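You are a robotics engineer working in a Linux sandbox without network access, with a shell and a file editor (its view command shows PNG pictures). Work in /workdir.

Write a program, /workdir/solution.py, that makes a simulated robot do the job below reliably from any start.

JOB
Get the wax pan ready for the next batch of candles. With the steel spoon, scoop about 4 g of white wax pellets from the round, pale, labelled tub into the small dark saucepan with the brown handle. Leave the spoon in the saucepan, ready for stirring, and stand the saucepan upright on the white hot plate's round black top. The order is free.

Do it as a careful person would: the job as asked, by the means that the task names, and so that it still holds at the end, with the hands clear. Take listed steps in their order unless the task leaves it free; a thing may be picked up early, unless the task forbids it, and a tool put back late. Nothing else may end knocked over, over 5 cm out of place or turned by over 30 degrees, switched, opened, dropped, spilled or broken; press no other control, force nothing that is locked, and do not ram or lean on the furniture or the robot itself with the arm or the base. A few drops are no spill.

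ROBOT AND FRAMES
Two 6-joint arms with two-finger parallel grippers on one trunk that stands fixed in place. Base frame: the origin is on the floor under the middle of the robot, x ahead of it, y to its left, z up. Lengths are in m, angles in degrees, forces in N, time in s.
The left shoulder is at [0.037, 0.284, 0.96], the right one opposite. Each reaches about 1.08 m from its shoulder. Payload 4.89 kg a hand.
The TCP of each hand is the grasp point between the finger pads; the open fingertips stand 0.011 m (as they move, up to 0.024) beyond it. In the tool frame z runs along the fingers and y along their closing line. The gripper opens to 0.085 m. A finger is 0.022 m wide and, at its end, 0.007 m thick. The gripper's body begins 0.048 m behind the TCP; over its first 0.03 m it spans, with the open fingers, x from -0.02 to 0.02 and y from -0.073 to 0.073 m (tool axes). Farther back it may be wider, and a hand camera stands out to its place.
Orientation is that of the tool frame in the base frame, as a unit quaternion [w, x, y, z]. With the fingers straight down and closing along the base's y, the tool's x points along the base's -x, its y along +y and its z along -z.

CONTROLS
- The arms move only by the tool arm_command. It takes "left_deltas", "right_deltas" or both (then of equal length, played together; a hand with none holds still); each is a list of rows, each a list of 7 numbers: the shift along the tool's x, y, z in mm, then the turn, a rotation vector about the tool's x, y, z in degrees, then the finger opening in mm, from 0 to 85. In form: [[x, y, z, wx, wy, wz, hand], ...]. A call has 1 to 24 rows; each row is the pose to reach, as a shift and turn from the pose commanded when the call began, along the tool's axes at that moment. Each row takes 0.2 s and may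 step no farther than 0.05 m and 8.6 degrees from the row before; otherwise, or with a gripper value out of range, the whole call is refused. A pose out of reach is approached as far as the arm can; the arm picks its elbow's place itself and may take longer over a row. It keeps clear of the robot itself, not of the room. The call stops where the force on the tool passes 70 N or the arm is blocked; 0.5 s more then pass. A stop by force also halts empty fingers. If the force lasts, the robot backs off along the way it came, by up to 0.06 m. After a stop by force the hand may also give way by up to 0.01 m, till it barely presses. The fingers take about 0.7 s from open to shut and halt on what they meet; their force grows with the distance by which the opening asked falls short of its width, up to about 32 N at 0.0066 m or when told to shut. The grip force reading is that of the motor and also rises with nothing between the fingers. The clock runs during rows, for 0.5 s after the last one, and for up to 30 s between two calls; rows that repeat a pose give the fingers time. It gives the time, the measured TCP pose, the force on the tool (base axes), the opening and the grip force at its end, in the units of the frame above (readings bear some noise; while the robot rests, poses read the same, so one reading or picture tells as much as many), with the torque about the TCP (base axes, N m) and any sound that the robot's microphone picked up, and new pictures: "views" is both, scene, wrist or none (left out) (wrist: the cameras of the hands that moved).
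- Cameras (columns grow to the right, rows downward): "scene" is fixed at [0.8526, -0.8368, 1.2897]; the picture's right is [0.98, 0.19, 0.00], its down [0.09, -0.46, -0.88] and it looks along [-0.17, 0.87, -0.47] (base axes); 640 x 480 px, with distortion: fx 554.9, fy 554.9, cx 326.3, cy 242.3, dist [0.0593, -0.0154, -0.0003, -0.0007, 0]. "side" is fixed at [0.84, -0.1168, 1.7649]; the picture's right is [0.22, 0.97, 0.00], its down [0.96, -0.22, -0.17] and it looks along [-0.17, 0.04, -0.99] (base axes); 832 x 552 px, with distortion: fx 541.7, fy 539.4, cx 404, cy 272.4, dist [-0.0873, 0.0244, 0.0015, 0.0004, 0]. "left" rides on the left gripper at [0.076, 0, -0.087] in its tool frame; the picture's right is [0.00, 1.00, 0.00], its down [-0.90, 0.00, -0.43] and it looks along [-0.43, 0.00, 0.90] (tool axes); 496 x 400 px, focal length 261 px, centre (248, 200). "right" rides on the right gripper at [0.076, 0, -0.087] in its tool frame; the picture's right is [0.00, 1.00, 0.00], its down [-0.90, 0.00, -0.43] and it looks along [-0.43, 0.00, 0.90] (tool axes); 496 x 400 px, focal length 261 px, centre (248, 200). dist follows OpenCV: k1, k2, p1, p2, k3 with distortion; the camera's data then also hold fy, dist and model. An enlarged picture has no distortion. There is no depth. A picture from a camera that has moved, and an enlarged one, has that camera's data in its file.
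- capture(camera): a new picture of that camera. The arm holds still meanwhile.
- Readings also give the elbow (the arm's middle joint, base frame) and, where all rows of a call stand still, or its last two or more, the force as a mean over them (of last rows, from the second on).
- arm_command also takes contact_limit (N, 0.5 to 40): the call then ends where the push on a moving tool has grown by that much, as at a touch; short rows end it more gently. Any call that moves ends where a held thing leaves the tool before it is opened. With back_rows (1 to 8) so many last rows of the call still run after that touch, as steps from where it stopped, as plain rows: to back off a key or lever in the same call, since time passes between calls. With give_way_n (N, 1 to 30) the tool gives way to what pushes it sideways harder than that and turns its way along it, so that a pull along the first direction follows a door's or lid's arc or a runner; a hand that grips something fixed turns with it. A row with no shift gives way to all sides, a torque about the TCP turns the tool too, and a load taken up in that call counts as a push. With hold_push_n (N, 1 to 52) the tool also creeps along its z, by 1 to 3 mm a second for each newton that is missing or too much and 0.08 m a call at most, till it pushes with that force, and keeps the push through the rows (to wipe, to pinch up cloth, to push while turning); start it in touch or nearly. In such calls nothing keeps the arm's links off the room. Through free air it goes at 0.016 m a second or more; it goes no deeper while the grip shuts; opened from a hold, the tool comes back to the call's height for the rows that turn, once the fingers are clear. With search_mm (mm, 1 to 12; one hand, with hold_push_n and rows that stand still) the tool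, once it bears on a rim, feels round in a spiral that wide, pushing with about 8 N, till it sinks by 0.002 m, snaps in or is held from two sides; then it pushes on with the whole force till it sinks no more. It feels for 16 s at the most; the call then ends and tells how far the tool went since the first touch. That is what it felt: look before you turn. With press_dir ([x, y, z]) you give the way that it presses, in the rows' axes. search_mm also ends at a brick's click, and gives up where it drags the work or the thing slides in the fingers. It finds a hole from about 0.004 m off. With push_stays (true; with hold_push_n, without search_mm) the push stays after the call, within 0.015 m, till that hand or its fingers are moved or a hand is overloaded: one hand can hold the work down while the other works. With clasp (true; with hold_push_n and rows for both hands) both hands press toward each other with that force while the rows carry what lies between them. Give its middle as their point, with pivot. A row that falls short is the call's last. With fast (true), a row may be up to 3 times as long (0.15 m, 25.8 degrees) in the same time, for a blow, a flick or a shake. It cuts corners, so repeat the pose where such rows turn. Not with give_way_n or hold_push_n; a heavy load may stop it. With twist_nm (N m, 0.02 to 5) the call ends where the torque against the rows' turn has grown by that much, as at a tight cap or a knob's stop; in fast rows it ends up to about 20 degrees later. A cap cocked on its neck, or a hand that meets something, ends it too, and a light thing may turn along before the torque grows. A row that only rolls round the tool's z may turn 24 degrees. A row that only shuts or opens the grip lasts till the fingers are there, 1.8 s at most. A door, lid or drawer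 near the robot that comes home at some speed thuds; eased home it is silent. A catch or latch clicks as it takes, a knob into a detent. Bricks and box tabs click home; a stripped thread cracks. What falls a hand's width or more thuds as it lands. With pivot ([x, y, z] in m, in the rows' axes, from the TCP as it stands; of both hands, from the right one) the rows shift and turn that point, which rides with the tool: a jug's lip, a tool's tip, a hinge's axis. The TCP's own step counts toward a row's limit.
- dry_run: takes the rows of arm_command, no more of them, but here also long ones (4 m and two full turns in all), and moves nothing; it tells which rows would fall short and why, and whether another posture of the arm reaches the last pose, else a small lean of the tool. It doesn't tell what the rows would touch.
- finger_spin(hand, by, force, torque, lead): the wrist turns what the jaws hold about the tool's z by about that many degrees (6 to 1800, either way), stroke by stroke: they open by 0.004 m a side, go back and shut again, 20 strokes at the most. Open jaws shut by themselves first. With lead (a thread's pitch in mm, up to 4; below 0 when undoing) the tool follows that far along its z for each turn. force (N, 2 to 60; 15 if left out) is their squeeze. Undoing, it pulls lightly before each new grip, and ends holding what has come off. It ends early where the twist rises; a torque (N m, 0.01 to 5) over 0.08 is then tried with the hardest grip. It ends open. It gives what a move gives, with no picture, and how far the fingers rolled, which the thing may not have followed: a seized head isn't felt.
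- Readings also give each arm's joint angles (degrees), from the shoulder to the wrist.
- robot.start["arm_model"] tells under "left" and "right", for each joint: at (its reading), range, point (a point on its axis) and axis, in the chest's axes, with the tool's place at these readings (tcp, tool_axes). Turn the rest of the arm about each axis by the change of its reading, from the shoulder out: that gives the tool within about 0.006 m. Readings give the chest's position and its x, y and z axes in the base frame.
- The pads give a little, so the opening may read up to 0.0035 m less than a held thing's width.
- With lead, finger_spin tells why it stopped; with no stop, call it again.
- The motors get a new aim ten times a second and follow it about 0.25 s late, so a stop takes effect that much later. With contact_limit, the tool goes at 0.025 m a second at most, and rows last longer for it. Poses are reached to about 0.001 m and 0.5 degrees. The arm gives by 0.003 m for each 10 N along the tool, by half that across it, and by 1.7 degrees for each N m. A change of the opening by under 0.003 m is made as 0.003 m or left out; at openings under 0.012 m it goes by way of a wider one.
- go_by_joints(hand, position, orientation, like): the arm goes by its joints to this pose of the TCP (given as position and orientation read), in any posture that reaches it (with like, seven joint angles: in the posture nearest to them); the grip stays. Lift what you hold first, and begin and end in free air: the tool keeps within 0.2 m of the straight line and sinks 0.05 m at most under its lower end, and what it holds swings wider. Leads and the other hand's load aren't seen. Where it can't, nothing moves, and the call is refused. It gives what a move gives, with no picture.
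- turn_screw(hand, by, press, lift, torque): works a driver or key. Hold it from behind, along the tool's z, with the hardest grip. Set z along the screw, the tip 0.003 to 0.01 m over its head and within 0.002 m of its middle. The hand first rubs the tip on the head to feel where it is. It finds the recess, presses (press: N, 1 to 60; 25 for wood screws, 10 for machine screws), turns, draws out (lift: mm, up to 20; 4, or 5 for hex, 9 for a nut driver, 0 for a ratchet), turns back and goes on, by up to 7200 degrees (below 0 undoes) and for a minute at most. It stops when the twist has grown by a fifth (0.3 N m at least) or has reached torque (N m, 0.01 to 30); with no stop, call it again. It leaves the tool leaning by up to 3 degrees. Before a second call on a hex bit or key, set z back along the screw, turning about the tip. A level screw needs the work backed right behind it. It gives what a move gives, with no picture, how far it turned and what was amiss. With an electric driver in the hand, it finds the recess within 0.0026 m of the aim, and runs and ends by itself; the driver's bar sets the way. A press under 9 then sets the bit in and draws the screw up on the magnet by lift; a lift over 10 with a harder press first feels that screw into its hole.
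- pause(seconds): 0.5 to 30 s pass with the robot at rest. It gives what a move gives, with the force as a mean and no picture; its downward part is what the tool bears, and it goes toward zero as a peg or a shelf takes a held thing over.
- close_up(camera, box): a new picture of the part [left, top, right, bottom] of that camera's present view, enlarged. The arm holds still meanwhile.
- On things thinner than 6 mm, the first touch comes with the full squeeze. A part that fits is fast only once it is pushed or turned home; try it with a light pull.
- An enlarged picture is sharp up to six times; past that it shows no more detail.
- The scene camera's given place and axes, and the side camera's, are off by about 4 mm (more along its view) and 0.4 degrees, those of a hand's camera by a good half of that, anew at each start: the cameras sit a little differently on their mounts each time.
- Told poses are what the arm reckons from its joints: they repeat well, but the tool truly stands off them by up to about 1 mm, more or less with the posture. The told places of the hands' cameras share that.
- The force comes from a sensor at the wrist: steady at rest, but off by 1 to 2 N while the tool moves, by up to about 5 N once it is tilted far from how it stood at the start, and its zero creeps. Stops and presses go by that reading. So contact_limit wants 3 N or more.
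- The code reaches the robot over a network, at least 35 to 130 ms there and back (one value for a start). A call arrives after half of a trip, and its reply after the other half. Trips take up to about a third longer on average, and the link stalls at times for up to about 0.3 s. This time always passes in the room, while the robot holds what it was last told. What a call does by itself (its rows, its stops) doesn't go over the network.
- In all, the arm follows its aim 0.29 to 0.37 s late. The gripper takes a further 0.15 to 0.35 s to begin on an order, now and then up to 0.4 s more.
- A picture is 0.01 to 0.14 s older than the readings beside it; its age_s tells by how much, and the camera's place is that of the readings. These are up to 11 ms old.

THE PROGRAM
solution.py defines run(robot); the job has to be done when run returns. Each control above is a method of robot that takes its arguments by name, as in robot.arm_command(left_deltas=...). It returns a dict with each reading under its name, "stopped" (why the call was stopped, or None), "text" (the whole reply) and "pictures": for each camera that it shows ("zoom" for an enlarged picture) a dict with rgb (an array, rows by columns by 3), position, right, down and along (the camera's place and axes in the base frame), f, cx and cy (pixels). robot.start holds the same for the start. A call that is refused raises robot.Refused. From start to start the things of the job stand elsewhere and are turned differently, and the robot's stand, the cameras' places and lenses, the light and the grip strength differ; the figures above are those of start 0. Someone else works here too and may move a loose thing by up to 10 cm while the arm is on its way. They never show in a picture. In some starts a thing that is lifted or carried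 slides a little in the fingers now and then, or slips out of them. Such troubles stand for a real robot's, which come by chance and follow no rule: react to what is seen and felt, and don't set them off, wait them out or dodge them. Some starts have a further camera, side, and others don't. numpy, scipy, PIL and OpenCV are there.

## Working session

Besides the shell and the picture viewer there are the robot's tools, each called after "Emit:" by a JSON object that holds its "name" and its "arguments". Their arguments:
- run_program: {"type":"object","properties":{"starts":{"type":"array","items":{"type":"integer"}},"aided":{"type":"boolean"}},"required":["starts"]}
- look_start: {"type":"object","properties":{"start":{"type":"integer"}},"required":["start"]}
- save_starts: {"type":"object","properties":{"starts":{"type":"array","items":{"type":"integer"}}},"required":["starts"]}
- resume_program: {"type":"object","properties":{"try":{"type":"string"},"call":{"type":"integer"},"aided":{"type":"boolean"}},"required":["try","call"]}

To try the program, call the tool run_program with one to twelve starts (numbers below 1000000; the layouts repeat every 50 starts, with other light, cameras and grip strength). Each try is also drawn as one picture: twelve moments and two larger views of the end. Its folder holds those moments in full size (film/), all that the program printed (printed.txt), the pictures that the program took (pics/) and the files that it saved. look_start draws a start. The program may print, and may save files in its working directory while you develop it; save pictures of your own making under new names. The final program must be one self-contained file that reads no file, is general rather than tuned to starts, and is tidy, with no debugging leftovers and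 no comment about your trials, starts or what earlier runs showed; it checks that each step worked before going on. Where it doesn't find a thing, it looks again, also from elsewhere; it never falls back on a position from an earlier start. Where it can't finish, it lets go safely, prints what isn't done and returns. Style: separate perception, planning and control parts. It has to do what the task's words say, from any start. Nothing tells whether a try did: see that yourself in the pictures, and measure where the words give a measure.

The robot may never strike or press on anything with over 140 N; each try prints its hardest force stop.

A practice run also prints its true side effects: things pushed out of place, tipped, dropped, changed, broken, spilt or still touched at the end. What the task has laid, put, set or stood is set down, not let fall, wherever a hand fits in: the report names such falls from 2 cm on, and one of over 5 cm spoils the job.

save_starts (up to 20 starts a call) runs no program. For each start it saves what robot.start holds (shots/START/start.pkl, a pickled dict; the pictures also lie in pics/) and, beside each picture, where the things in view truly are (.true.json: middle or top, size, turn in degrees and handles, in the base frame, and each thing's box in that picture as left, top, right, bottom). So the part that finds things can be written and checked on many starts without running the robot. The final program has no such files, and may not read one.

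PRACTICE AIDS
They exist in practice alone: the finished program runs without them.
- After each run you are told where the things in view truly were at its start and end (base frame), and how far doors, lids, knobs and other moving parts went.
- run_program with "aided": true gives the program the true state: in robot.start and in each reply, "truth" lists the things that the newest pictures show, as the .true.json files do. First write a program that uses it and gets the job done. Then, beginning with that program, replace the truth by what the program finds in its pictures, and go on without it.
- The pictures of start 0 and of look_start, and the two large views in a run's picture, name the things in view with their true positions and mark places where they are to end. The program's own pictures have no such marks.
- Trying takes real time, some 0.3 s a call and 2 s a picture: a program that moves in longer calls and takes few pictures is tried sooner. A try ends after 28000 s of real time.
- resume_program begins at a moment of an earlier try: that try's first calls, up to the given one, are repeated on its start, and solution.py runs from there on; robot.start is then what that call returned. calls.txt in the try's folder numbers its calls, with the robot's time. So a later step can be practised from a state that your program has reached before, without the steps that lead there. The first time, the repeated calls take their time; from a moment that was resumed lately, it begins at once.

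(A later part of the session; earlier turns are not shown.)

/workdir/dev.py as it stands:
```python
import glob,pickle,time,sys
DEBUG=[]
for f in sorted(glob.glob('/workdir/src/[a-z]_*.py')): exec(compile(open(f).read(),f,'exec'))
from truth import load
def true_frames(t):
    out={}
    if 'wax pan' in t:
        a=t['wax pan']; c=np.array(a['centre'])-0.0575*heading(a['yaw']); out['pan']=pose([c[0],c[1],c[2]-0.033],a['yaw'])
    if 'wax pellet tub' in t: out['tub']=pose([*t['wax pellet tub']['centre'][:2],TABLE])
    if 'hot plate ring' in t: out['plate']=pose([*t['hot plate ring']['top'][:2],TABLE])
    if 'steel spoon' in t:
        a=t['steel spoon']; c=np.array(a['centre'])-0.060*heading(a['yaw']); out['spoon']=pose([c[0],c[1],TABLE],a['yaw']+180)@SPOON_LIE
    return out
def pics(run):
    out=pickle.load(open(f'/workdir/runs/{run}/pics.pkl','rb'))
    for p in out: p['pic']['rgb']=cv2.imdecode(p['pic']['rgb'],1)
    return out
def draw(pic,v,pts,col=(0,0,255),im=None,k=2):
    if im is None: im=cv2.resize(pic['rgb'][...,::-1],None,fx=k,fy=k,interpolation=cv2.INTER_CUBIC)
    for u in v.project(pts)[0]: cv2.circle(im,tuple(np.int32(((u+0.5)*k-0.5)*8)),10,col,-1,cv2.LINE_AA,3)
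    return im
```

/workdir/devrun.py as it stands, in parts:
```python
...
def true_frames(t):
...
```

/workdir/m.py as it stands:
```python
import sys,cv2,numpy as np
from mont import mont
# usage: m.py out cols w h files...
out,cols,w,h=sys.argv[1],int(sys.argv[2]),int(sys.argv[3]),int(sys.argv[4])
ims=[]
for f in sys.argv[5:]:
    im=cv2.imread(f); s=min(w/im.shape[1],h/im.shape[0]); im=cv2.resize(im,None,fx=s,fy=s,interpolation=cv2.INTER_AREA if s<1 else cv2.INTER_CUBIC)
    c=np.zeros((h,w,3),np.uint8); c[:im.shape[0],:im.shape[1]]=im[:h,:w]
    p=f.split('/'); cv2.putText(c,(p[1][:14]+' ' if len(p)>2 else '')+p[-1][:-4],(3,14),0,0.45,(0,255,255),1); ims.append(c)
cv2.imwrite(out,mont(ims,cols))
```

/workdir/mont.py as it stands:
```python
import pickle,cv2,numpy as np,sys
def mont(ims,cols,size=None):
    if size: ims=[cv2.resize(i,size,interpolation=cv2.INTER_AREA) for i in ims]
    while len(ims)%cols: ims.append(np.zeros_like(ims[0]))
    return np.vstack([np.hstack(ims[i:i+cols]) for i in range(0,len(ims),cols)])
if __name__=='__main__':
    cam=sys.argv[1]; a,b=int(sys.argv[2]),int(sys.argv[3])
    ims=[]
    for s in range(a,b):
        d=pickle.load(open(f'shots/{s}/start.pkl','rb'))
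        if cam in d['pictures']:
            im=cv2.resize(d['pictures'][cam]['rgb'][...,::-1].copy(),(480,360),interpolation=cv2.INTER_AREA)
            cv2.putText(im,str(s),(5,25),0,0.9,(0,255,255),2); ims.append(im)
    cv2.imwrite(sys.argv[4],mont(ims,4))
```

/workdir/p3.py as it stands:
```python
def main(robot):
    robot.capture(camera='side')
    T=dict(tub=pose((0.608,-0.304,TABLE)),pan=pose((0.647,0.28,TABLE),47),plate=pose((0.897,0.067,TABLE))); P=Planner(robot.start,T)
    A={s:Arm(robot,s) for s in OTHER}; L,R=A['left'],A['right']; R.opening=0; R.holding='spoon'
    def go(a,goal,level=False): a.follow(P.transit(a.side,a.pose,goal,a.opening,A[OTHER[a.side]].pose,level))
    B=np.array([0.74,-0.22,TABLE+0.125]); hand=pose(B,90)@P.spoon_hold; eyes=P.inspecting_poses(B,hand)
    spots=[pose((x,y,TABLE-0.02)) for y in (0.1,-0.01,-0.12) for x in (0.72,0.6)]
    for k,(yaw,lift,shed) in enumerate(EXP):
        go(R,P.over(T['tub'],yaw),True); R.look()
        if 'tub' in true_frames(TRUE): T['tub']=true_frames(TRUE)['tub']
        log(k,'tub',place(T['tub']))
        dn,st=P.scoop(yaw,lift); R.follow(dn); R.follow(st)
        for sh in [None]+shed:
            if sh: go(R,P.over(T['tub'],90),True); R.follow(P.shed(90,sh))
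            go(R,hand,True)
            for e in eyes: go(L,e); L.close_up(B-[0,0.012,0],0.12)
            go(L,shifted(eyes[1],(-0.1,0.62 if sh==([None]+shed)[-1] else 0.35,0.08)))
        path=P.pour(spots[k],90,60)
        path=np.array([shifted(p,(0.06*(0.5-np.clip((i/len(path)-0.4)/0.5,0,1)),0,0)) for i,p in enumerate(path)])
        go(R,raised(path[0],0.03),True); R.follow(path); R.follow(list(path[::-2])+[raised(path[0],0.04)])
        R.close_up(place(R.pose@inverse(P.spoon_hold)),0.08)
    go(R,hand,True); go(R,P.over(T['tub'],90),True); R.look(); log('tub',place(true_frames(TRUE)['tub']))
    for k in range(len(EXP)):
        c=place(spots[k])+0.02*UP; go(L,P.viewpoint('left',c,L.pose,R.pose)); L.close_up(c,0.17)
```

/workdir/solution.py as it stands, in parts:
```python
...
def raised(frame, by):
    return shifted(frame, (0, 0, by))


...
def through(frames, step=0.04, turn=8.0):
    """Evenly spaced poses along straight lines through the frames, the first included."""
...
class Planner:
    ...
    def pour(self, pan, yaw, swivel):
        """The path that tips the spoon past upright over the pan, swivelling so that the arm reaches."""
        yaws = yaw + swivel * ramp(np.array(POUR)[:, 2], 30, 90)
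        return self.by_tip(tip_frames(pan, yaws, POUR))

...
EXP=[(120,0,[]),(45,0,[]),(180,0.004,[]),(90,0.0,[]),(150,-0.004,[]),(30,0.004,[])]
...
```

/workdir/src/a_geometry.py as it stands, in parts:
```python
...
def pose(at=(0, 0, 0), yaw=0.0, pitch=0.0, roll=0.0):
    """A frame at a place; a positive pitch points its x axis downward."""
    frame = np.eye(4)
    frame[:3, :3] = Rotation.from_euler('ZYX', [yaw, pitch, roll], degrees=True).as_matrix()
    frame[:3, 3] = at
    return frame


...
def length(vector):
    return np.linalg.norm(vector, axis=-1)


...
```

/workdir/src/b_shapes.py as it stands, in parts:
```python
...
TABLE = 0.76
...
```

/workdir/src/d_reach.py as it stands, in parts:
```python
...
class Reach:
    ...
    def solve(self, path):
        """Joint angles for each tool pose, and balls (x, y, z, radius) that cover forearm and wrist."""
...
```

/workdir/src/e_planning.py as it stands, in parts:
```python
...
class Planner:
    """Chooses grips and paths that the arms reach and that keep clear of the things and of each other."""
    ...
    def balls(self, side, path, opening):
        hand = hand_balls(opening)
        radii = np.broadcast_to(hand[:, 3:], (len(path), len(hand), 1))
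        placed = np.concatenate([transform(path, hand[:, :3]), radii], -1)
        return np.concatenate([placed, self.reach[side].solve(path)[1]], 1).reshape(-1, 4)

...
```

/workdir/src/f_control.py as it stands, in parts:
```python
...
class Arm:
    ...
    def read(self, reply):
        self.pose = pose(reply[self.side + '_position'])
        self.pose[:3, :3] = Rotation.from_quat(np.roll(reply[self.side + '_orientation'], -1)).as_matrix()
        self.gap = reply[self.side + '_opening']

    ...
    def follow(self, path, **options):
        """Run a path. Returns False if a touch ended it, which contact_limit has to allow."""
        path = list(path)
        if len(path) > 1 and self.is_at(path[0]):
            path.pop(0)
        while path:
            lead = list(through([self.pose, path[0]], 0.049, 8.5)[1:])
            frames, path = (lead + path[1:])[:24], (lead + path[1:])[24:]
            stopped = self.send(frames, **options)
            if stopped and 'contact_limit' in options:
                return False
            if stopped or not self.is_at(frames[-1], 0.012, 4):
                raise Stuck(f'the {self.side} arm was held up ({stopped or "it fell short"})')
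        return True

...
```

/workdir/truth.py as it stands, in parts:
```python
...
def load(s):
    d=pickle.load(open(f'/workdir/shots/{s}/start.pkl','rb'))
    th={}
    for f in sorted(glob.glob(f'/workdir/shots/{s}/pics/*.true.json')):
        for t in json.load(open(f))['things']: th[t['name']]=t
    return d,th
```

Emit:
{"name": "resume_program", "arguments": {"try": "021_start4", "call": 23, "aided": true}}

```text
start 4: the program ran to its end; ended at 74 s after 18 calls; force stops 0; side effects: spilled 5 ml or g; spoon is still touched; something was spilt; picture: runs/022_start4/film.png
truly, at the start (base frame, m): steel spoon middle [0.837, -0.093, 0.769], turned -86.0 degrees; wax pellet tub middle [0.608, -0.304, 0.798], turned -87.0 degrees; wax pan middle [0.686, 0.322, 0.793], turned 47.0 degrees; hot plate ring top [0.897, 0.067, 0.826], turned -86.0 degrees; hot plate knob middle [0.811, 0.033, 0.792], turned to 0.0 degrees (shut 0.0, open 240.0)
truly, at the end (base frame, m): steel spoon middle [0.677, 0.107, 0.873], turned 147.0 degrees; wax pellet tub middle [0.605, -0.299, 0.798], turned -88.0 degrees; wax pan middle [0.686, 0.322, 0.793], turned 47.0 degrees; hot plate ring top [0.897, 0.067, 0.826], turned -86.0 degrees; hot plate knob middle [0.811, 0.033, 0.792], turned to -0.0 degrees (shut 0.0, open 240.0); hot plate middle [0.892, 0.069, 0.794], turned -84.0 degrees; square felt mat middle [0.9, 0.071, 0.761], its own corners [[0.801, 0.158, 0.761], [0.816, -0.029, 0.761], [0.997, -0.015, 0.761], [0.983, 0.171, 0.761]], 100% lying open; phone charger middle [0.786, 0.528, 0.771], turned -88.0 degrees; hot plate plug middle [0.866, 0.55, 0.794], turned -87.0 degrees; grey paintbrush middle [0.946, 0.616, 0.876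], turned -42.0 degrees; gel medium jar lid middle [0.941, 0.423, 0.792], turned -61.0 degrees; charger cable middle [0.741, 0.666, 0.763]; short black paintbrush middle [0.953, 0.593, 0.84], turned 79.0 degrees; long black paintbrush middle [0.995, 0.562, 0.875], turned -124.0 degrees; power strip middle [0.85, 0.649, 0.775], turned -87.0 degrees; gel medium jar middle [0.941, 0.423, 0.777], turned -61.0 degrees
truly, parts that move: hot plate knob turns from 0 (shut) to 240 (open) degrees: 0 at the start, 0 to 0 on the way, -0 at the end
CRASH     return self._answer()
           ~~~~~~~~~~~~^^
Refused: row 4 steps farther than a row can; nothing moved
```

```bash
cd /workdir; cut -c1-300 runs/022_start4/log.txt; Z=(runs/022_start4/pics/*zoom.png); echo ${#Z[@]}; rm tmp/m.png; python m.py tmp/m.png 6 330 266 ${Z[1]} ${Z[5]} ${Z[9]} ${Z[13]} ${Z[17]} ${Z[21]} ${Z[3]} ${Z[7]} ${Z[11]} ${Z[15]} ${Z[19]} ${Z[23]} ${Z[@]:24}
```

```text
0 tub [0.608, -0.304, 0.76]
Traceback (most recent call last):
  File "solution.py", line 931, in run
    try: main(spy)
         ~~~~^^^^^
  File "solution.py", line 955, in main
    go(R,raised(path[0],0.03),True); R.follow(path); R.follow(list(path[::-2])+[raised(path[0],0.04)])
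                                                     ~~~~~~~~^^^^^^^^^^^^^^^^^^^^^^^^^^^^^^^^^^^^^^^^^
  File "solution.py", line 865, in follow
    stopped = self.send(frames, **options)
  File "solution.py", line 850, in send
    reply = self.robot.arm_command(**{self.side + '_deltas': rows}, **options)
  File "solution.py", line 924, in call
    rep=getattr(s.r,name)(**kw); s.n+=1; s.note(rep); s.last=rep
Refused: row 4 steps farther than a row can; nothing moved

3
```

View /workdir/tmp/m.png

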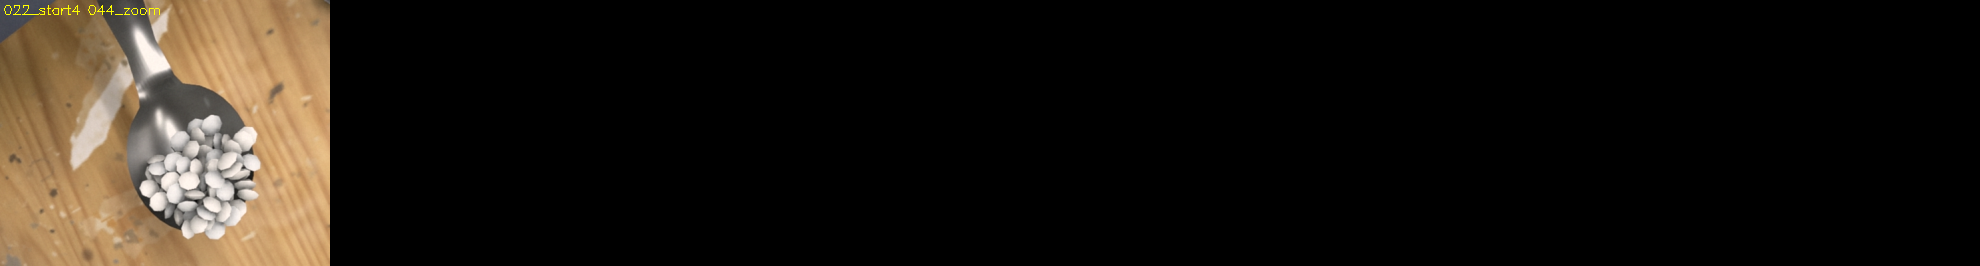

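```bash
cd /workdir; python - <<'EOF'
s=open('src/f_control.py').read()
s=s.replace('''            lead = list(through([self.pose, path[0]], 0.049, 8.5)[1:])
            frames, path = (lead + path[1:])[:24], (lead + path[1:])[24:]
''','''            path = list(through([self.pose] + path, 0.049, 8.5)[1:])
            frames, path = path[:24], path[24:]
''')
open('src/f_control.py','w').write(s)
s=open('p3.py').read()
s=s.replace("    for k,(yaw,lift,shed) in enumerate(EXP):\n","""    for k,(yaw,lift,shed) in enumerate(EXP):
        if yaw is None:
            path=P.pour(spots[k],90,60); R.follow(list(path[::-3])+[raised(path[0],0.04)]); continue
""").replace("path[::-2]","path[::-3]")
open('p3.py','w').write(s)
EOF
(cat src/[a-f]_*.py devrun.py; echo "EXP=[(None,0,[]),(45,0,[]),(180,0.004,[]),(90,0.0,[]),(150,-0.004,[]),(15,0.004,[])]"; cat p3.py) > solution.py; tail -2 runs/022_start4/calls.txt
```

```text
39 71.4 s arm_command
40 74.1 s arm_command
```

Emit:
{"name": "resume_program", "arguments": {"try": "022_start4", "call": 40, "aided": true}}

```text
start 4: the program ran to its end; ended at 123 s after 18 calls; force stops 0; side effects: spilled 8 ml or g; spoon is still touched; something was spilt; picture: runs/023_start4/film.png
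truly, at the start (base frame, m): steel spoon middle [0.837, -0.093, 0.769], turned -86.0 degrees; wax pellet tub middle [0.608, -0.304, 0.798], turned -87.0 degrees; wax pan middle [0.686, 0.322, 0.793], turned 47.0 degrees; hot plate ring top [0.897, 0.067, 0.826], turned -86.0 degrees; hot plate knob middle [0.811, 0.033, 0.792], turned to 0.0 degrees (shut 0.0, open 240.0)
truly, at the end (base frame, m): steel spoon middle [0.567, 0.102, 0.879], turned 147.0 degrees; wax pellet tub middle [0.613, -0.291, 0.798], turned -89.0 degrees; wax pan middle [0.686, 0.322, 0.793], turned 47.0 degrees; hot plate ring top [0.897, 0.067, 0.826], turned -86.0 degrees; hot plate knob middle [0.811, 0.033, 0.792], turned to -0.0 degrees (shut 0.0, open 240.0); phone charger middle [0.786, 0.528, 0.771], turned -88.0 degrees; hot plate plug middle [0.866, 0.55, 0.794], turned -87.0 degrees; grey paintbrush middle [0.946, 0.616, 0.876], turned -42.0 degrees; charger cable middle [0.741, 0.666, 0.763]; gel medium jar lid middle [0.941, 0.423, 0.792], turned -61.0 degrees; hot plate middle [0.892, 0.069, 0.794], turned -84.0 degrees; short black paintbrush middle [0.953, 0.593, 0.84], turned 79.0 degrees; long black paintbrush middle [0.995, 0.562, 0.875], turned -124.0 degrees; power strip middle [0.85, 0.649, 0.775], turned -87.0 degrees; gel medium jar middle [0.941, 0.423, 0.777], turned -61.0 degrees; hot plate cord middle [0.953, 0.356, 0.798]
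truly, parts that move: hot plate knob turns from 0 (shut) to 240 (open) degrees: 0 at the start, 0 to 0 on the way, -0 at the end
CRASH ~~~~~~~~^^^^^^
  File "solution.py", line 869, in follow
    raise Stuck(f'the {self.side} arm was held up ({stopped or "it fell short"})')
<run_path>.Stuck: the right arm was held up (it fell short)
```

```bash
cd /workdir; cut -c1-300 runs/023_start4/log.txt; Z=(runs/023_start4/pics/*zoom.png); echo ${#Z[@]}; rm tmp/m.png; python m.py tmp/m.png 5 330 266 ${Z[1]} ${Z[5]} ${Z[9]} ${Z[13]} ${Z[17]} ${Z[3]} ${Z[7]} ${Z[11]} ${Z[15]} ${Z[19]}
```

```text
1 tub [0.605, -0.299, 0.76]
   [18 t=122.6] right hand out of reach, approached as far as the arm can: row 8 (row 8: the arm would meet the robot's body; short by 0.006 m and 3.0 degrees)
Traceback (most recent call last):
  File "solution.py", line 931, in run
    try: main(spy)
         ~~~~^^^^^
  File "solution.py", line 957, in main
    go(R,raised(path[0],0.03),True); R.follow(path); R.follow(list(path[::-3])+[raised(path[0],0.04)])
                                     ~~~~~~~~^^^^^^
  File "solution.py", line 869, in follow
    raise Stuck(f'the {self.side} arm was held up ({stopped or "it fell short"})')
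<run_path>.Stuck: the right arm was held up (it fell short)

3
```

View /workdir/tmp/m.png

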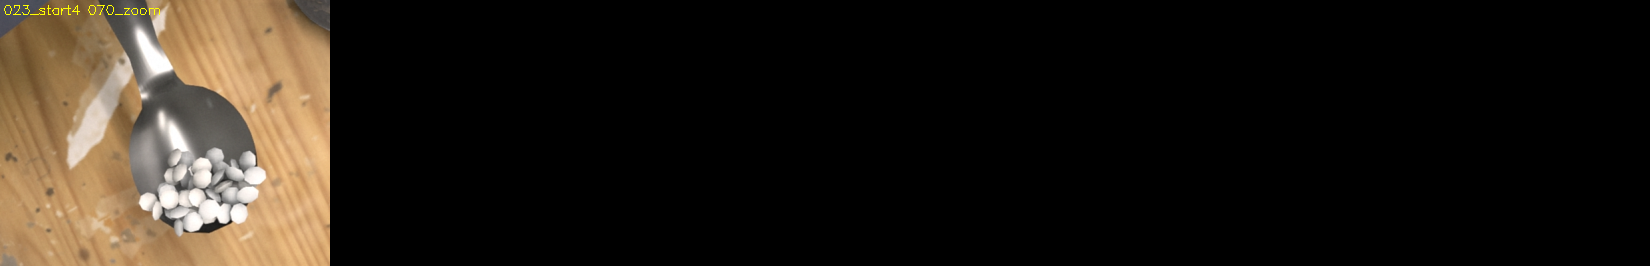

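```bash
cd /workdir; cat > t.py <<'EOF'
from t_plan import *
d,t=load(4); T=true_frames(t); P=Planner(d,T)
for sp in ((0.69,0.1),(0.57,0.1)):
  for sw in (60,75,90,105):
    path=P.pour(pose((*sp,TABLE-0.02)),90,sw); o=[]
    for f in path[-3:]:
        b=P.balls('right',f[None],0.01); h,a=b[:-5],b[-3:]
        D=length(h[:,None,:3]-a[:,:3])-h[:,3:]-a[:,3]; o.append((np.round(D.min(1)[[-2,-1,-3,-5,4,11]]*1000).astype(int).tolist()))
    print(sp,sw,len(path),P.reach['right'].solve(path[-1:])[0].round(),o)
EOF
python t.py
```

```text
(0.69, 0.1) 60 34 [[ 50.  70.  61. 186. 168.  35.]] [[31, 33, 30, 9, 91, -3], [15, 20, 29, 6, 85, -2], [-7, 4, 29, 4, 78, 5]]
(0.69, 0.1) 75 35 [[ 48.  67.  71. 213. 152.  14.]] [[24, 30, 34, 24, 104, 21], [11, 20, 34, 21, 98, 23], [-3, 10, 33, 18, 92, 26]]
(0.69, 0.1) 90 37 [[ 44.  63.  84. 227. 134.   7.]] [[44, 48, 43, 49, 131, 53], [36, 43, 42, 46, 127, 53], [29, 37, 41, 45, 123, 53]]
(0.69, 0.1) 105 40 [[ 38.  59.  95. 236. 113.   3.]] [[74, 76, 55, 80, 164, 94], [70, 73, 54, 79, 162, 93], [67, 71, 54, 78, 160, 93]]
(0.57, 0.1) 60 34 [[ 58.  56.  84. 158. 173.  72.]] [[52, 48, 29, 6, 89, -8], [43, 40, 28, 4, 85, -13], [32, 32, 28, 1, 83, -14]]
(0.57, 0.1) 75 35 [[ 57.  62.  85. 216. 160.  20.]] [[22, 27, 32, 15, 96, 9], [6, 15, 31, 12, 89, 11], [-12, 3, 30, 10, 82, 17]]
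(0.57, 0.1) 90 37 [[ 53.  58.  96. 233. 143.   9.]] [[33, 38, 39, 36, 118, 38], [23, 31, 38, 34, 112, 38], [13, 24, 37, 31, 108, 39]]
(0.57, 0.1) 105 40 [[ 47.  56. 107. 244. 122.   4.]] [[61, 64, 50, 67, 150, 76], [56, 60, 49, 65, 147, 76], [51, 57, 48, 64, 145, 75]]
```

```bash
cd /workdir && ls && wc -l src/* && cat src/a_geometry.py src/b_shapes.py
```

```text
aid.py
dev.py
devrun.py
geo.py
kin.py
lib0.py
m.py
mock.py
mont.py
p1.py
p2.py
p3.py
pics
runs
shots
solution.py
src
start0
summ.py
t.py
t_find.py
t_plan.py
tmp
truth.py
  102 src/a_geometry.py
   66 src/b_shapes.py
  264 src/c_perception.py
   70 src/d_reach.py
  316 src/e_planning.py
   81 src/f_control.py
  899 total
"""Scoop about 4 g of wax pellets into the saucepan, leave the spoon in it and stand it on the hot plate.

Parts: geometry, shapes, perception, planning, control and the job itself.
Poses are 4 x 4 matrices in the base frame; lengths are in metres, angles in degrees.
"""
from itertools import product

import cv2
import numpy as np
from scipy import ndimage
from scipy.spatial.transform import Rotation


# =============================================================================
# Geometry
# =============================================================================

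def pose(at=(0, 0, 0), yaw=0.0, pitch=0.0, roll=0.0):
    """A frame at a place; a positive pitch points its x axis downward."""
    frame = np.eye(4)
    frame[:3, :3] = Rotation.from_euler('ZYX', [yaw, pitch, roll], degrees=True).as_matrix()
    frame[:3, 3] = at
    return frame


def place(frame):
    return frame[..., :3, 3]


def bearing(vector):
    return np.degrees(np.arctan2(vector[1], vector[0]))


def yaw_of(frame):
    return bearing(frame[:3, 0])


def tilt_of(frame):
    return np.degrees(np.arccos(np.clip(frame[2, 2], -1, 1)))


def heading(yaw):
    yaw = np.radians(yaw)
    return np.stack([np.cos(yaw), np.sin(yaw), np.zeros_like(yaw)], -1)


def wrap(angle):
    return (angle + 180) % 360 - 180


def length(vector):
    return np.linalg.norm(vector, axis=-1)


def unit(vector):
    return vector / np.maximum(length(vector), 1e-12)[..., None]


def dot(a, b):
    return np.sum(a * b, -1)


def inverse(frame):
    return np.linalg.inv(frame)


def transform(frames, points):
    """Points (n, 3) given in one frame or in each of several, in the outer frame."""
    return points @ np.swapaxes(frames[..., :3, :3], -1, -2) + frames[..., None, :3, 3]


def shifted(frame, by):
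    return pose(by) @ frame


def raised(frame, by):
    return shifted(frame, (0, 0, by))


def turn_between(a, b):
    """Rotation vector (degrees) from a to b, in a's axes."""
    return Rotation.from_matrix(a[:3, :3].T @ b[:3, :3]).as_rotvec(degrees=True)


def apart(a, b):
    return length(place(a) - place(b))


def through(frames, step=0.04, turn=8.0):
    """Evenly spaced poses along straight lines through the frames, the first included."""
    path = [frames[0][None]]
    for a, b in zip(frames, frames[1:]):
        spin = turn_between(a, b)
        count = max(1, int(np.ceil(max(apart(a, b) / step, length(spin) / turn))))
        share = np.linspace(0, 1, count + 1)[1:, None]
        leg = np.tile(np.eye(4), (count, 1, 1))
        leg[:, :3, :3] = a[:3, :3] @ Rotation.from_rotvec(share * spin, degrees=True).as_matrix()
        leg[:, :3, 3] = place(a) + share * (place(b) - place(a))
        path.append(leg)
    return np.concatenate(path)


# =============================================================================
# Shapes of the things and of the hand
# =============================================================================
# Tub, pan and hot plate have their frames at the middle of their undersides; the pan's x runs
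# along its handle. The spoon's frame lies in the middle of the bowl's rim, x toward the tip.

TABLE = 0.76
UP = np.array([0.0, 0.0, 1.0])
DOWN = pose(pitch=180)

TUB_RADIUS, TUB_HEIGHT, BED_HEIGHT = 0.055, 0.075, 0.029
PAN_RADIUS, PAN_HEIGHT, MELT_HEIGHT = 0.049, 0.055, 0.037
PLATE_RADIUS, PLATE_HEIGHT = 0.055, 0.066

BOWL_LENGTH, BOWL_WIDTH, BOWL_DEPTH = 0.051, 0.041, 0.009
SPOON_TIP = pose((BOWL_LENGTH / 2, 0, 0))
SPOON_LIE = pose((0, 0, 0.0115), roll=-13.5)
# The spoon's edge from the handle's end to the tip: x, half width, z.
SPOON_EDGE = np.array([
    (-146, 2, -10.5), (-137, 4, -9.5), (-100, 6, -3), (-60, 7.1, 2.2), (-41, 5.4, 3.5), (-30, 6.5, 1.3),
    (-24.9, 7.9, 0), (-23, 10.6, 0), (-20.4, 13.5, 0), (-17.1, 16, 0), (-13.5, 17.9, 0), (-9.8, 19.2, 0),
    (-5.9, 20.1, 0), (0, 20.4, 0), (6, 19.7, 0), (9.9, 18.7, 0), (13.5, 17.1, 0), (17, 15, 0), (20, 12.4, 0),
    (22.4, 9.1, 0), (24.2, 5.5, 0), (25.2, 1, 0)]) / 1000

CAMERA = pose((0.076, 0, -0.087))
CAMERA_AXES = np.array([[0, 1, 0], [-0.9026, 0, -0.4305], [-0.4305, 0, 0.9026]])
FINGER_LINE = 0.07  # below this slope a hand camera sees its own fingers


def handle_point(radius):
    """The middle of the pan's handle at this distance from the pan's axis."""
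    return np.array([radius, 0, 0.0455 + 0.11 * (radius - 0.068)])


def circle(radius, height, count=90):
    return radius * heading(np.linspace(0, 360, count, endpoint=False)) + height * UP


def spoon_outline(start=-0.144):
    """Closed outline of the spoon from this x on, counter-clockwise seen from above."""
    run = np.r_[0, np.cumsum(length(np.diff(SPOON_EDGE, axis=0)))]
    steps = np.arange(0, run[-1], 0.002)
    side = np.stack([np.interp(steps, run, column) for column in SPOON_EDGE.T], -1)
    side = side[side[:, 0] >= start]
    return np.concatenate([side * (1, -1, 1), side[::-1]])


OUTLINES = {
    'tub': circle(TUB_RADIUS - 0.001, TUB_HEIGHT),
    'pan': circle(PAN_RADIUS - 0.001, PAN_HEIGHT),
    'plate': circle(PLATE_RADIUS, PLATE_HEIGHT - 0.002),
    'spoon': spoon_outline(),
}


def hand_balls(opening):
    """Balls (x, y, z, radius) that cover the hand and its camera, in the tool frame."""
    half = opening / 2
    side = [(0, half + 0.003, 0.008, 0.011), (0, half + 0.006, -0.012, 0.013), (0, half + 0.016, -0.03, 0.016),
            (0, 0.038 + half / 2, -0.048, 0.015), (0, 0.053 + half / 8, -0.07, 0.017), (0, 0.036, -0.088, 0.02),
            (-0.053, 0.013, -0.097, 0.024)]
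    middle = [(0, 0, -0.075, 0.03), (0, 0, -0.11, 0.04), (0, 0, -0.15, 0.042), (0, 0, -0.195, 0.045),
              (0.082, 0, -0.1, 0.03), (0.055, 0, -0.125, 0.018)]
    return np.concatenate([side, np.multiply(side, (1, -1, 1, 1)), middle])
```

```bash
cd /workdir && cat src/c_perception.py src/d_reach.py
```

```text
# =============================================================================
# Perception
# =============================================================================

MAP_STEP = 0.002
MAP = np.stack(np.meshgrid(np.arange(0.42, 1.16, MAP_STEP), np.arange(-0.6, 0.66, MAP_STEP), TABLE,
                           indexing='ij'), -1)[:, :, 0]


def ramp(value, zero, one):
    return np.clip((value - zero) / (one - zero), 0, 1)


def blur(image, sigma):
    return cv2.GaussianBlur(image, (0, 0), sigma)


class View:
    """A picture with its camera, and the colour cues that tell the things from the wooden top."""

    def __init__(self, picture, on_hand=True):
        self.eye = np.array(picture['position'], float)
        self.axes = np.array([picture['right'], picture['down'], picture['along']], float)
        self.focal = np.array([picture['f'], picture.get('fy', picture['f'])])
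        self.centre = np.array([picture['cx'], picture['cy']]) - 0.5
        self.lens = picture.get('dist')
        self.on_hand = on_hand
        rgb = np.float32(picture['rgb']) + 8
        red, green, blue = np.moveaxis(np.log(blur(rgb, 0.7)), -1, 0)
        self.warmth = red - blue
        self.grey = ramp(self.warmth, 0.34, 0.12)
        self.brown = ramp(red - green - 0.6 * (green - blue), 0.08, 0.22)
        self.wood = (1 - self.grey) * (1 - self.brown)
        brightness = rgb.mean(-1)
        on_wood = brightness[self.wood > 0.8]
        self.light = brightness / np.float32(np.median(on_wood) if on_wood.size > 5000 else 160)

    def project(self, points):
        """Pixels of points in the base frame, and whether the picture shows them."""
        x, y, depth = np.moveaxis((points - self.eye) @ self.axes.T, -1, 0)
        x, y = x / np.maximum(depth, 0.01), y / np.maximum(depth, 0.01)
        square = x * x + y * y
        shown = (depth > 0.01) & (square < 2) & ((y < FINGER_LINE) | (not self.on_hand))
        if self.lens is not None:
            k1, k2, p1, p2, k3 = self.lens
            gain = 1 + square * (k1 + square * (k2 + square * k3))
            x, y = (x * gain + 2 * p1 * x * y + p2 * (square + 2 * x * x),
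                    y * gain + p1 * (square + 2 * y * y) + 2 * p2 * x * y)
        pixels = self.centre + self.focal * np.stack([x, y], -1)
        inside = (pixels > 1) & (pixels < np.array(self.light.shape[::-1]) - 2)
        return pixels, shown & inside.all(-1)

    def pixel_size(self, point):
        return abs((point - self.eye) @ self.axes[2]) / self.focal[0]

    def sample(self, image, points, hidden=0.0):
        """An image's values at a 2-d array of points."""
        pixels, shown = self.project(points)
        values = read_pixels(image, pixels)
        values[~shown] = hidden
        return values


def read_pixels(image, pixels):
    return cv2.remap(image, np.float32(pixels), None, cv2.INTER_LINEAR, borderMode=cv2.BORDER_REPLICATE)


# ---- Rough search over the whole table -------------------------------------

def ring_mean(view, image, height, inner, outer, hidden=0.0):
    """For each place of the map, an image's mean over a ring around it at this height."""
    span = np.arange(-round(outer / MAP_STEP), round(outer / MAP_STEP) + 1) * MAP_STEP
    radius = np.hypot(span[:, None], span)
    ring = np.float32((radius >= inner) & (radius <= outer))
    return cv2.filter2D(view.sample(image, MAP + height * UP, hidden), -1, ring / ring.sum())


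def roughness(view):
    shade = np.log(view.light)
    scale = max(1.0, 0.003 / view.pixel_size(view.eye + view.axes[2] * (view.eye[2] - TABLE)))
    return blur(np.abs(blur(shade, 0.4 * scale) - blur(shade, 1.5 * scale)), scale)


def plate_likeness(view):
    black = ring_mean(view, view.grey * ramp(view.light, 0.65, 0.45), PLATE_HEIGHT, 0, 0.05)
    white = ring_mean(view, view.grey * ramp(view.light, 0.7, 1.0), PLATE_HEIGHT - 0.006, 0.06, 0.066)
    return black * white, None


def tub_likeness(view):
    grains = view.grey * ramp(roughness(view), 0.015, 0.04) * ramp(blur(view.light, 2), 0.45, 0.65)
    bed = ring_mean(view, grains, BED_HEIGHT, 0, 0.036)
    mouth = ring_mean(view, view.grey * ramp(view.light, 0.35, 0.55), TUB_HEIGHT, 0, 0.052)
    around = ring_mean(view, view.wood, TUB_HEIGHT / 2, 0.072, 0.082, hidden=0.5)
    return bed * ramp(mouth, 0.7, 1) * ramp(around, 0, 0.6), None


def turned_means(cues, patches, step):
    """Best product, over all yaws, of each cue's mean on its patch (a polygon), and that yaw."""
    best, best_yaw = np.zeros(MAP.shape[:2]), np.zeros(MAP.shape[:2])
    for yaw in range(0, 360, step):
        score = 1.0
        for cue, patch in zip(cues, patches):
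            kernel = np.zeros((161, 161), np.float32)
            corners = transform(pose(yaw=yaw), patch)[:, 1::-1] / MAP_STEP + 80
            cv2.fillPoly(kernel, [np.int32(np.round(corners))], 1)
            score = score * cv2.filter2D(cue, -1, kernel / kernel.sum())
        best_yaw[score > best] = yaw
        best = np.maximum(best, score)
    return best, best_yaw


def strip(x0, x1, y0, y1):
    return np.array([(x0, y0, 0), (x1, y0, 0), (x1, y1, 0), (x0, y1, 0)])


def pan_likeness(view):
    melt = ring_mean(view, view.grey * ramp(view.light, 0.7, 1.0), MELT_HEIGHT, 0, 0.03)
    wall = ring_mean(view, ramp(view.light, 0.75, 0.55), MELT_HEIGHT, 0.042, 0.056)
    level = MAP + handle_point(0.11)[2] * UP
    brown, other = view.sample(view.brown, level, 0.5), 1 - view.sample(view.brown, level)
    patches = [strip(0.075, 0.145, *across) for across in ((-0.005, 0.005), (0.016, 0.024), (-0.024, -0.016))]
    handle, yaws = turned_means([brown, other, other], patches, 6)
    return ramp(melt, 0.4, 0.9) * ramp(wall, 0, 0.4) * ramp(handle, 0.15, 0.65), yaws


def spoon_likeness(view):
    level = MAP + place(SPOON_LIE)
    steel, wood = view.sample(view.grey, level), view.sample(view.wood, level, hidden=0.5)
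    patches = [spoon_outline(-0.025) * 0.9, strip(-0.125, -0.025, -0.003, 0.003),
               strip(-0.12, -0.03, 0.012, 0.018), strip(-0.12, -0.03, -0.018, -0.012)]
    return turned_means([steel, steel, wood, wood], patches, 3)


LIKENESS = {'tub': tub_likeness, 'pan': pan_likeness, 'plate': plate_likeness, 'spoon': spoon_likeness}


def candidates(name, view):
    """The few likeliest poses of a thing in a view, best first."""
    score, yaws = LIKENESS[name](view)
    score = blur(score, 1)
    for _ in range(3):
        peak = np.unravel_index(score.argmax(), score.shape)
        if score[peak] < 0.4:
            return
        spot = pose(MAP[peak], 0 if yaws is None else yaws[peak])
        yield score[peak], spot @ SPOON_LIE if name == 'spoon' else spot
        score[length(MAP - MAP[peak]) < 0.02] = 0


def table_outline(views):
    """A convex outline of the part of the table top that the views show."""
    wood = np.max([view.sample(view.wood, MAP) for view in views], 0) > 0.7
    patches, _ = ndimage.label(ndimage.binary_opening(wood, iterations=3))
    largest = np.bincount(patches[patches > 0], minlength=1).argmax()
    return cv2.convexHull(np.float32(MAP[patches == largest][:, :2]))


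# ---- Exact fit of an outline to the edges in pictures ----------------------

def nudged(frame, change):
    """The frame after a small shift (mm) and yaw, pitch and roll about its own place."""
    level = pose(place(frame), yaw_of(frame))
    return level @ pose(change[:3] / 1000, *change[3:]) @ inverse(level) @ frame


def edge_profiles(view, image, points, reach):
    """Edge strength across an outline at each of its points, out to reach (pixels) either way."""
    pixels, shown = view.project(points)
    along = unit(np.roll(pixels, -1, 0) - np.roll(pixels, 1, 0))
    across = along[:, ::-1] * (-1, 1)
    offsets = np.arange(-np.ceil(reach), np.ceil(reach) + 0.1, 0.5)
    lines = pixels[:, None] + offsets[:, None] * across[:, None]
    profile = np.mean([read_pixels(image, lines + k * along[:, None]) for k in (-1.5, 0, 1.5)], 0)
    return across, offsets, 2 * length(np.gradient(profile, axis=1)) * shown[:, None]


def edge_image(view):
    return blur(np.dstack([np.log(view.light), 1.5 * view.warmth]), 0.7)


def best_shift(views, points, reach):
    """The shift, up to reach (mm, per axis), that lays an outline best on edges of its own direction."""
    steps = [np.linspace(-r, r, 2 * int(r / 1.5) + 1) / 1000 for r in reach]
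    shifts = np.array(list(product(*steps)))
    score = np.zeros(len(shifts))
    for view in views:
        sigma = max(0.6, 0.0007 / view.pixel_size(points.mean(0)))
        dy, dx = np.gradient(blur(edge_image(view), sigma) * np.float32(sigma), axis=(0, 1))
        flow = np.dstack([dot(dx, dx) - dot(dy, dy), 2 * dot(dx, dy)])
        flow /= (dot(dx, dx) + dot(dy, dy) + 0.04 ** 2)[..., None]
        pixels, _ = view.project(points)
        tx, ty = unit(np.roll(pixels, -1, 0) - np.roll(pixels, 1, 0)).T
        wanted = np.stack([ty * ty - tx * tx, -2 * tx * ty], -1)
        score += dot(view.sample(flow, points + shifts[:, None]), wanted).sum(1)
    return shifts[score.argmax()]


def nearest_edges(view, image, points, tolerance):
    """For each outline point: the way across it, how far the nearest clear edge is, and if there is one."""
    across, offsets, strength = edge_profiles(view, image, points, 2.5 * tolerance)
    before, here, after = strength[:, :-2], strength[:, 1:-1], strength[:, 2:]
    peaks = (here >= before) & (here > after) & (here > 0.03)
    merit = peaks * np.sqrt(here) * np.exp(-0.5 * (offsets[1:-1] / (1.5 * tolerance)) ** 2)
    pick = np.arange(len(points)), merit.argmax(1)
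    curve = np.minimum(before[pick] - 2 * here[pick] + after[pick], -1e-6)
    between = np.clip(0.25 * (before[pick] - after[pick]) / curve, -0.25, 0.25)
    return across, offsets[1:-1][pick[1]] + between, merit[pick] > 0


def fit_outline(views, outline, guess, freedom):
    """Fit a pose to the views' edges. Returns it and the share of the outline that lies on edges.

    freedom tells how far the guess may be off: x, y, z (mm), yaw, pitch, roll.
    """
    freedom = np.array(freedom, float)
    frame = shifted(guess, best_shift(views, transform(guess, outline), freedom[:3]))
    images = [edge_image(view) for view in views]
    total, support = np.zeros(6), 0.0
    for tolerance_mm in (2.5, 2, 1.5, 1.2, 1, 0.7, 0.5, 0.4, 0.4):
        points = transform(frame, outline)
        moved = [transform(nudged(frame, 0.01 * step), outline) for step in np.diag(freedom)]
        normal, pull, support = np.eye(6), -total, 0.0
        for view, image in zip(views, images):
            tolerance = max(1.2, tolerance_mm / 1000 / view.pixel_size(points.mean(0)))
            across, miss, found = nearest_edges(view, image, points, tolerance)
            pixels = view.project(points)[0]
            slope = np.stack([dot(view.project(m)[0] - pixels, across) for m in moved], -1) / 0.01 / tolerance
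            weight = found / (1 + (miss / tolerance) ** 2) ** 2
            normal = normal + slope.T @ (slope * weight[:, None])
            pull = pull + slope.T @ (weight * miss / tolerance)
            support += np.mean(found & (np.abs(miss) < 1.3 * tolerance)) / len(views)
        step = np.linalg.solve(normal, pull)
        frame, total = nudged(frame, step * freedom), total + step
    return frame, support


def turned_to_handle(view, pan):
    """The pan's pose with x along its brown handle, or None where that doesn't show."""
    yaws = np.arange(0, 360.0)
    spokes = np.array([handle_point(radius) for radius in np.linspace(0.075, 0.145, 15)])
    points = place(pan) + heading(yaws)[:, None] * spokes[:, :1] + spokes[:, 2:] * UP
    brown = ndimage.uniform_filter1d(view.sample(view.brown, points).mean(1), 7, mode='wrap')
    if brown.max() < 0.2:
        return None
    near = (np.abs(wrap(yaws - brown.argmax())) < 12) * np.maximum(brown - brown.max() / 3, 0)
    return pose(place(pan), bearing(near @ heading(yaws)))


def find(name, views):
    """The pose of a thing that stands on the table, from the view that shows it best; else None."""
    best, best_merit = None, 0.0
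    for view in views:
        for likeness, guess in candidates(name, view):
            freedom = (12, 12, 0, 4, 0, 0) if name == 'spoon' else (18, 18, 0, 0, 0, 0)
            frame, support = fit_outline([view], OUTLINES[name], guess, freedom)
            if name == 'pan':
                frame = turned_to_handle(view, frame)
            DEBUG.append((name, likeness, support, frame))
            if frame is not None and support > 0.5 and likeness * support > best_merit:
                best, best_merit = frame, likeness * support
    return best


# =============================================================================
# Planning
# =============================================================================

class Reach:
    """Closed-form inverse kinematics of one arm, in the elbow-up posture it starts in."""

    def __init__(self, start, side):
        model = start['arm_model'][side]
        live = [i for i, axis in enumerate(model['axis']) if length(axis) > 0.5]
        point, axis = np.array(model['point'])[live], unit(np.array(model['axis'])[live])
        self.limits = np.array(model['range'])[live]
        self.limits[4, 0] = 10
        self.base = point[0] + start['chest position']
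        self.mirror = np.sign(axis[0, 2])
        self.upper, self.fore, self.wrist = (
            length(np.cross(point[i + 1] - point[i], axis[j])) for i, j in ((1, 1), (2, 1), (4, 5)))
        self.offset = abs(dot(point[4] - point[0], axis[1]))
        self.hand = dot(model['tcp'] - point[4], np.array(model['tool_axes'][2]))

    def wrist_axes(self, path):
        """The wrist's centre, the arm plane's outward and sideways directions, and the wrist link's."""
        along = path[:, :3, 2]
        centre = place(path) - self.hand * along
        span = centre - self.base
        swing = np.degrees(np.arcsin(np.clip(self.offset / length(span[:, :2]), 0, 1)))
        plane = bearing(span.T) - self.mirror * swing
        side = heading(plane + 90)
        return centre, heading(plane), side, unit(np.cross(along, side))

    def solve(self, path):
        """Joint angles for each tool pose, and balls (x, y, z, radius) that cover forearm and wrist."""
        centre, out, side, link = self.wrist_axes(path)
        along, across = path[:, :3, 2], path[:, :3, 0]
        knuckle = centre - self.wrist * link
        ahead, up = dot(knuckle - self.base, out), knuckle[:, 2] - self.base[2]
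        bend = np.arccos(np.clip(
            (ahead ** 2 + up ** 2 - self.upper ** 2 - self.fore ** 2) / (2 * self.upper * self.fore), -1, 1))
        lift = np.arctan2(ahead, up) - np.arctan2(self.fore * np.sin(bend), self.upper + self.fore * np.cos(bend))
        angles = np.degrees(np.stack([
            self.mirror * np.arctan2(out[:, 1], out[:, 0]), lift, bend,
            lift + bend + np.arctan2(link[:, 2], dot(link, out)),
            np.arccos(np.clip(dot(along, side), -1, 1)),
            np.unwrap(np.arctan2(dot(np.cross(across, link), along), -dot(link, across)))], -1))
        elbow = self.base + self.upper * (np.sin(lift)[:, None] * out + np.cos(lift)[:, None] * UP)
        end = knuckle - self.mirror * self.offset * side
        centres = np.stack([centre, knuckle, end, 0.75 * end + 0.25 * elbow, (end + elbow) / 2], 1)
        radii = np.broadcast_to([[0.06], [0.06], [0.06], [0.045], [0.045]], (len(path), 5, 1))
        return angles, np.concatenate([centres, radii], -1)

    def slack(self, angles):
        """Degrees left to the nearest joint limit; a nearly straight elbow counts as one."""
        low = self.limits[:, 0] + [0, 0, 14, 0, 0, 0]
        return min((angles - low).min(), (self.limits[:, 1] - angles).min())

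    def swing(self, a, b):
        """A straight path from a to b on which the wrist rolls within its range."""
        rolls = [self.solve(end[None])[0][0, 5] for end in (a, b)]
        lean = np.degrees(np.arccos(np.clip(a[:3, 2] @ b[:3, 2], -1, 1)))
        count = int(max(apart(a, b) / 0.045, np.hypot(lean, rolls[1] - rolls[0]) / 7)) + 1
        share = np.linspace(0, 1, count + 1)[:, None]
        path = np.tile(np.eye(4), (count + 1, 1, 1))
        path[:, :3, 2] = along = unit(a[:3, 2] + share * (b[:3, 2] - a[:3, 2]))
        path[:, :3, 3] = place(a) + share * (place(b) - place(a))
        roll = Rotation.from_rotvec(along * (rolls[0] + share * (rolls[1] - rolls[0])), degrees=True)
        path[:, :3, 0] = roll.apply(-self.wrist_axes(path)[3])
        path[:, :3, 1] = np.cross(along, path[:, :3, 0])
        return through(path, 0.048, 8.4)
```

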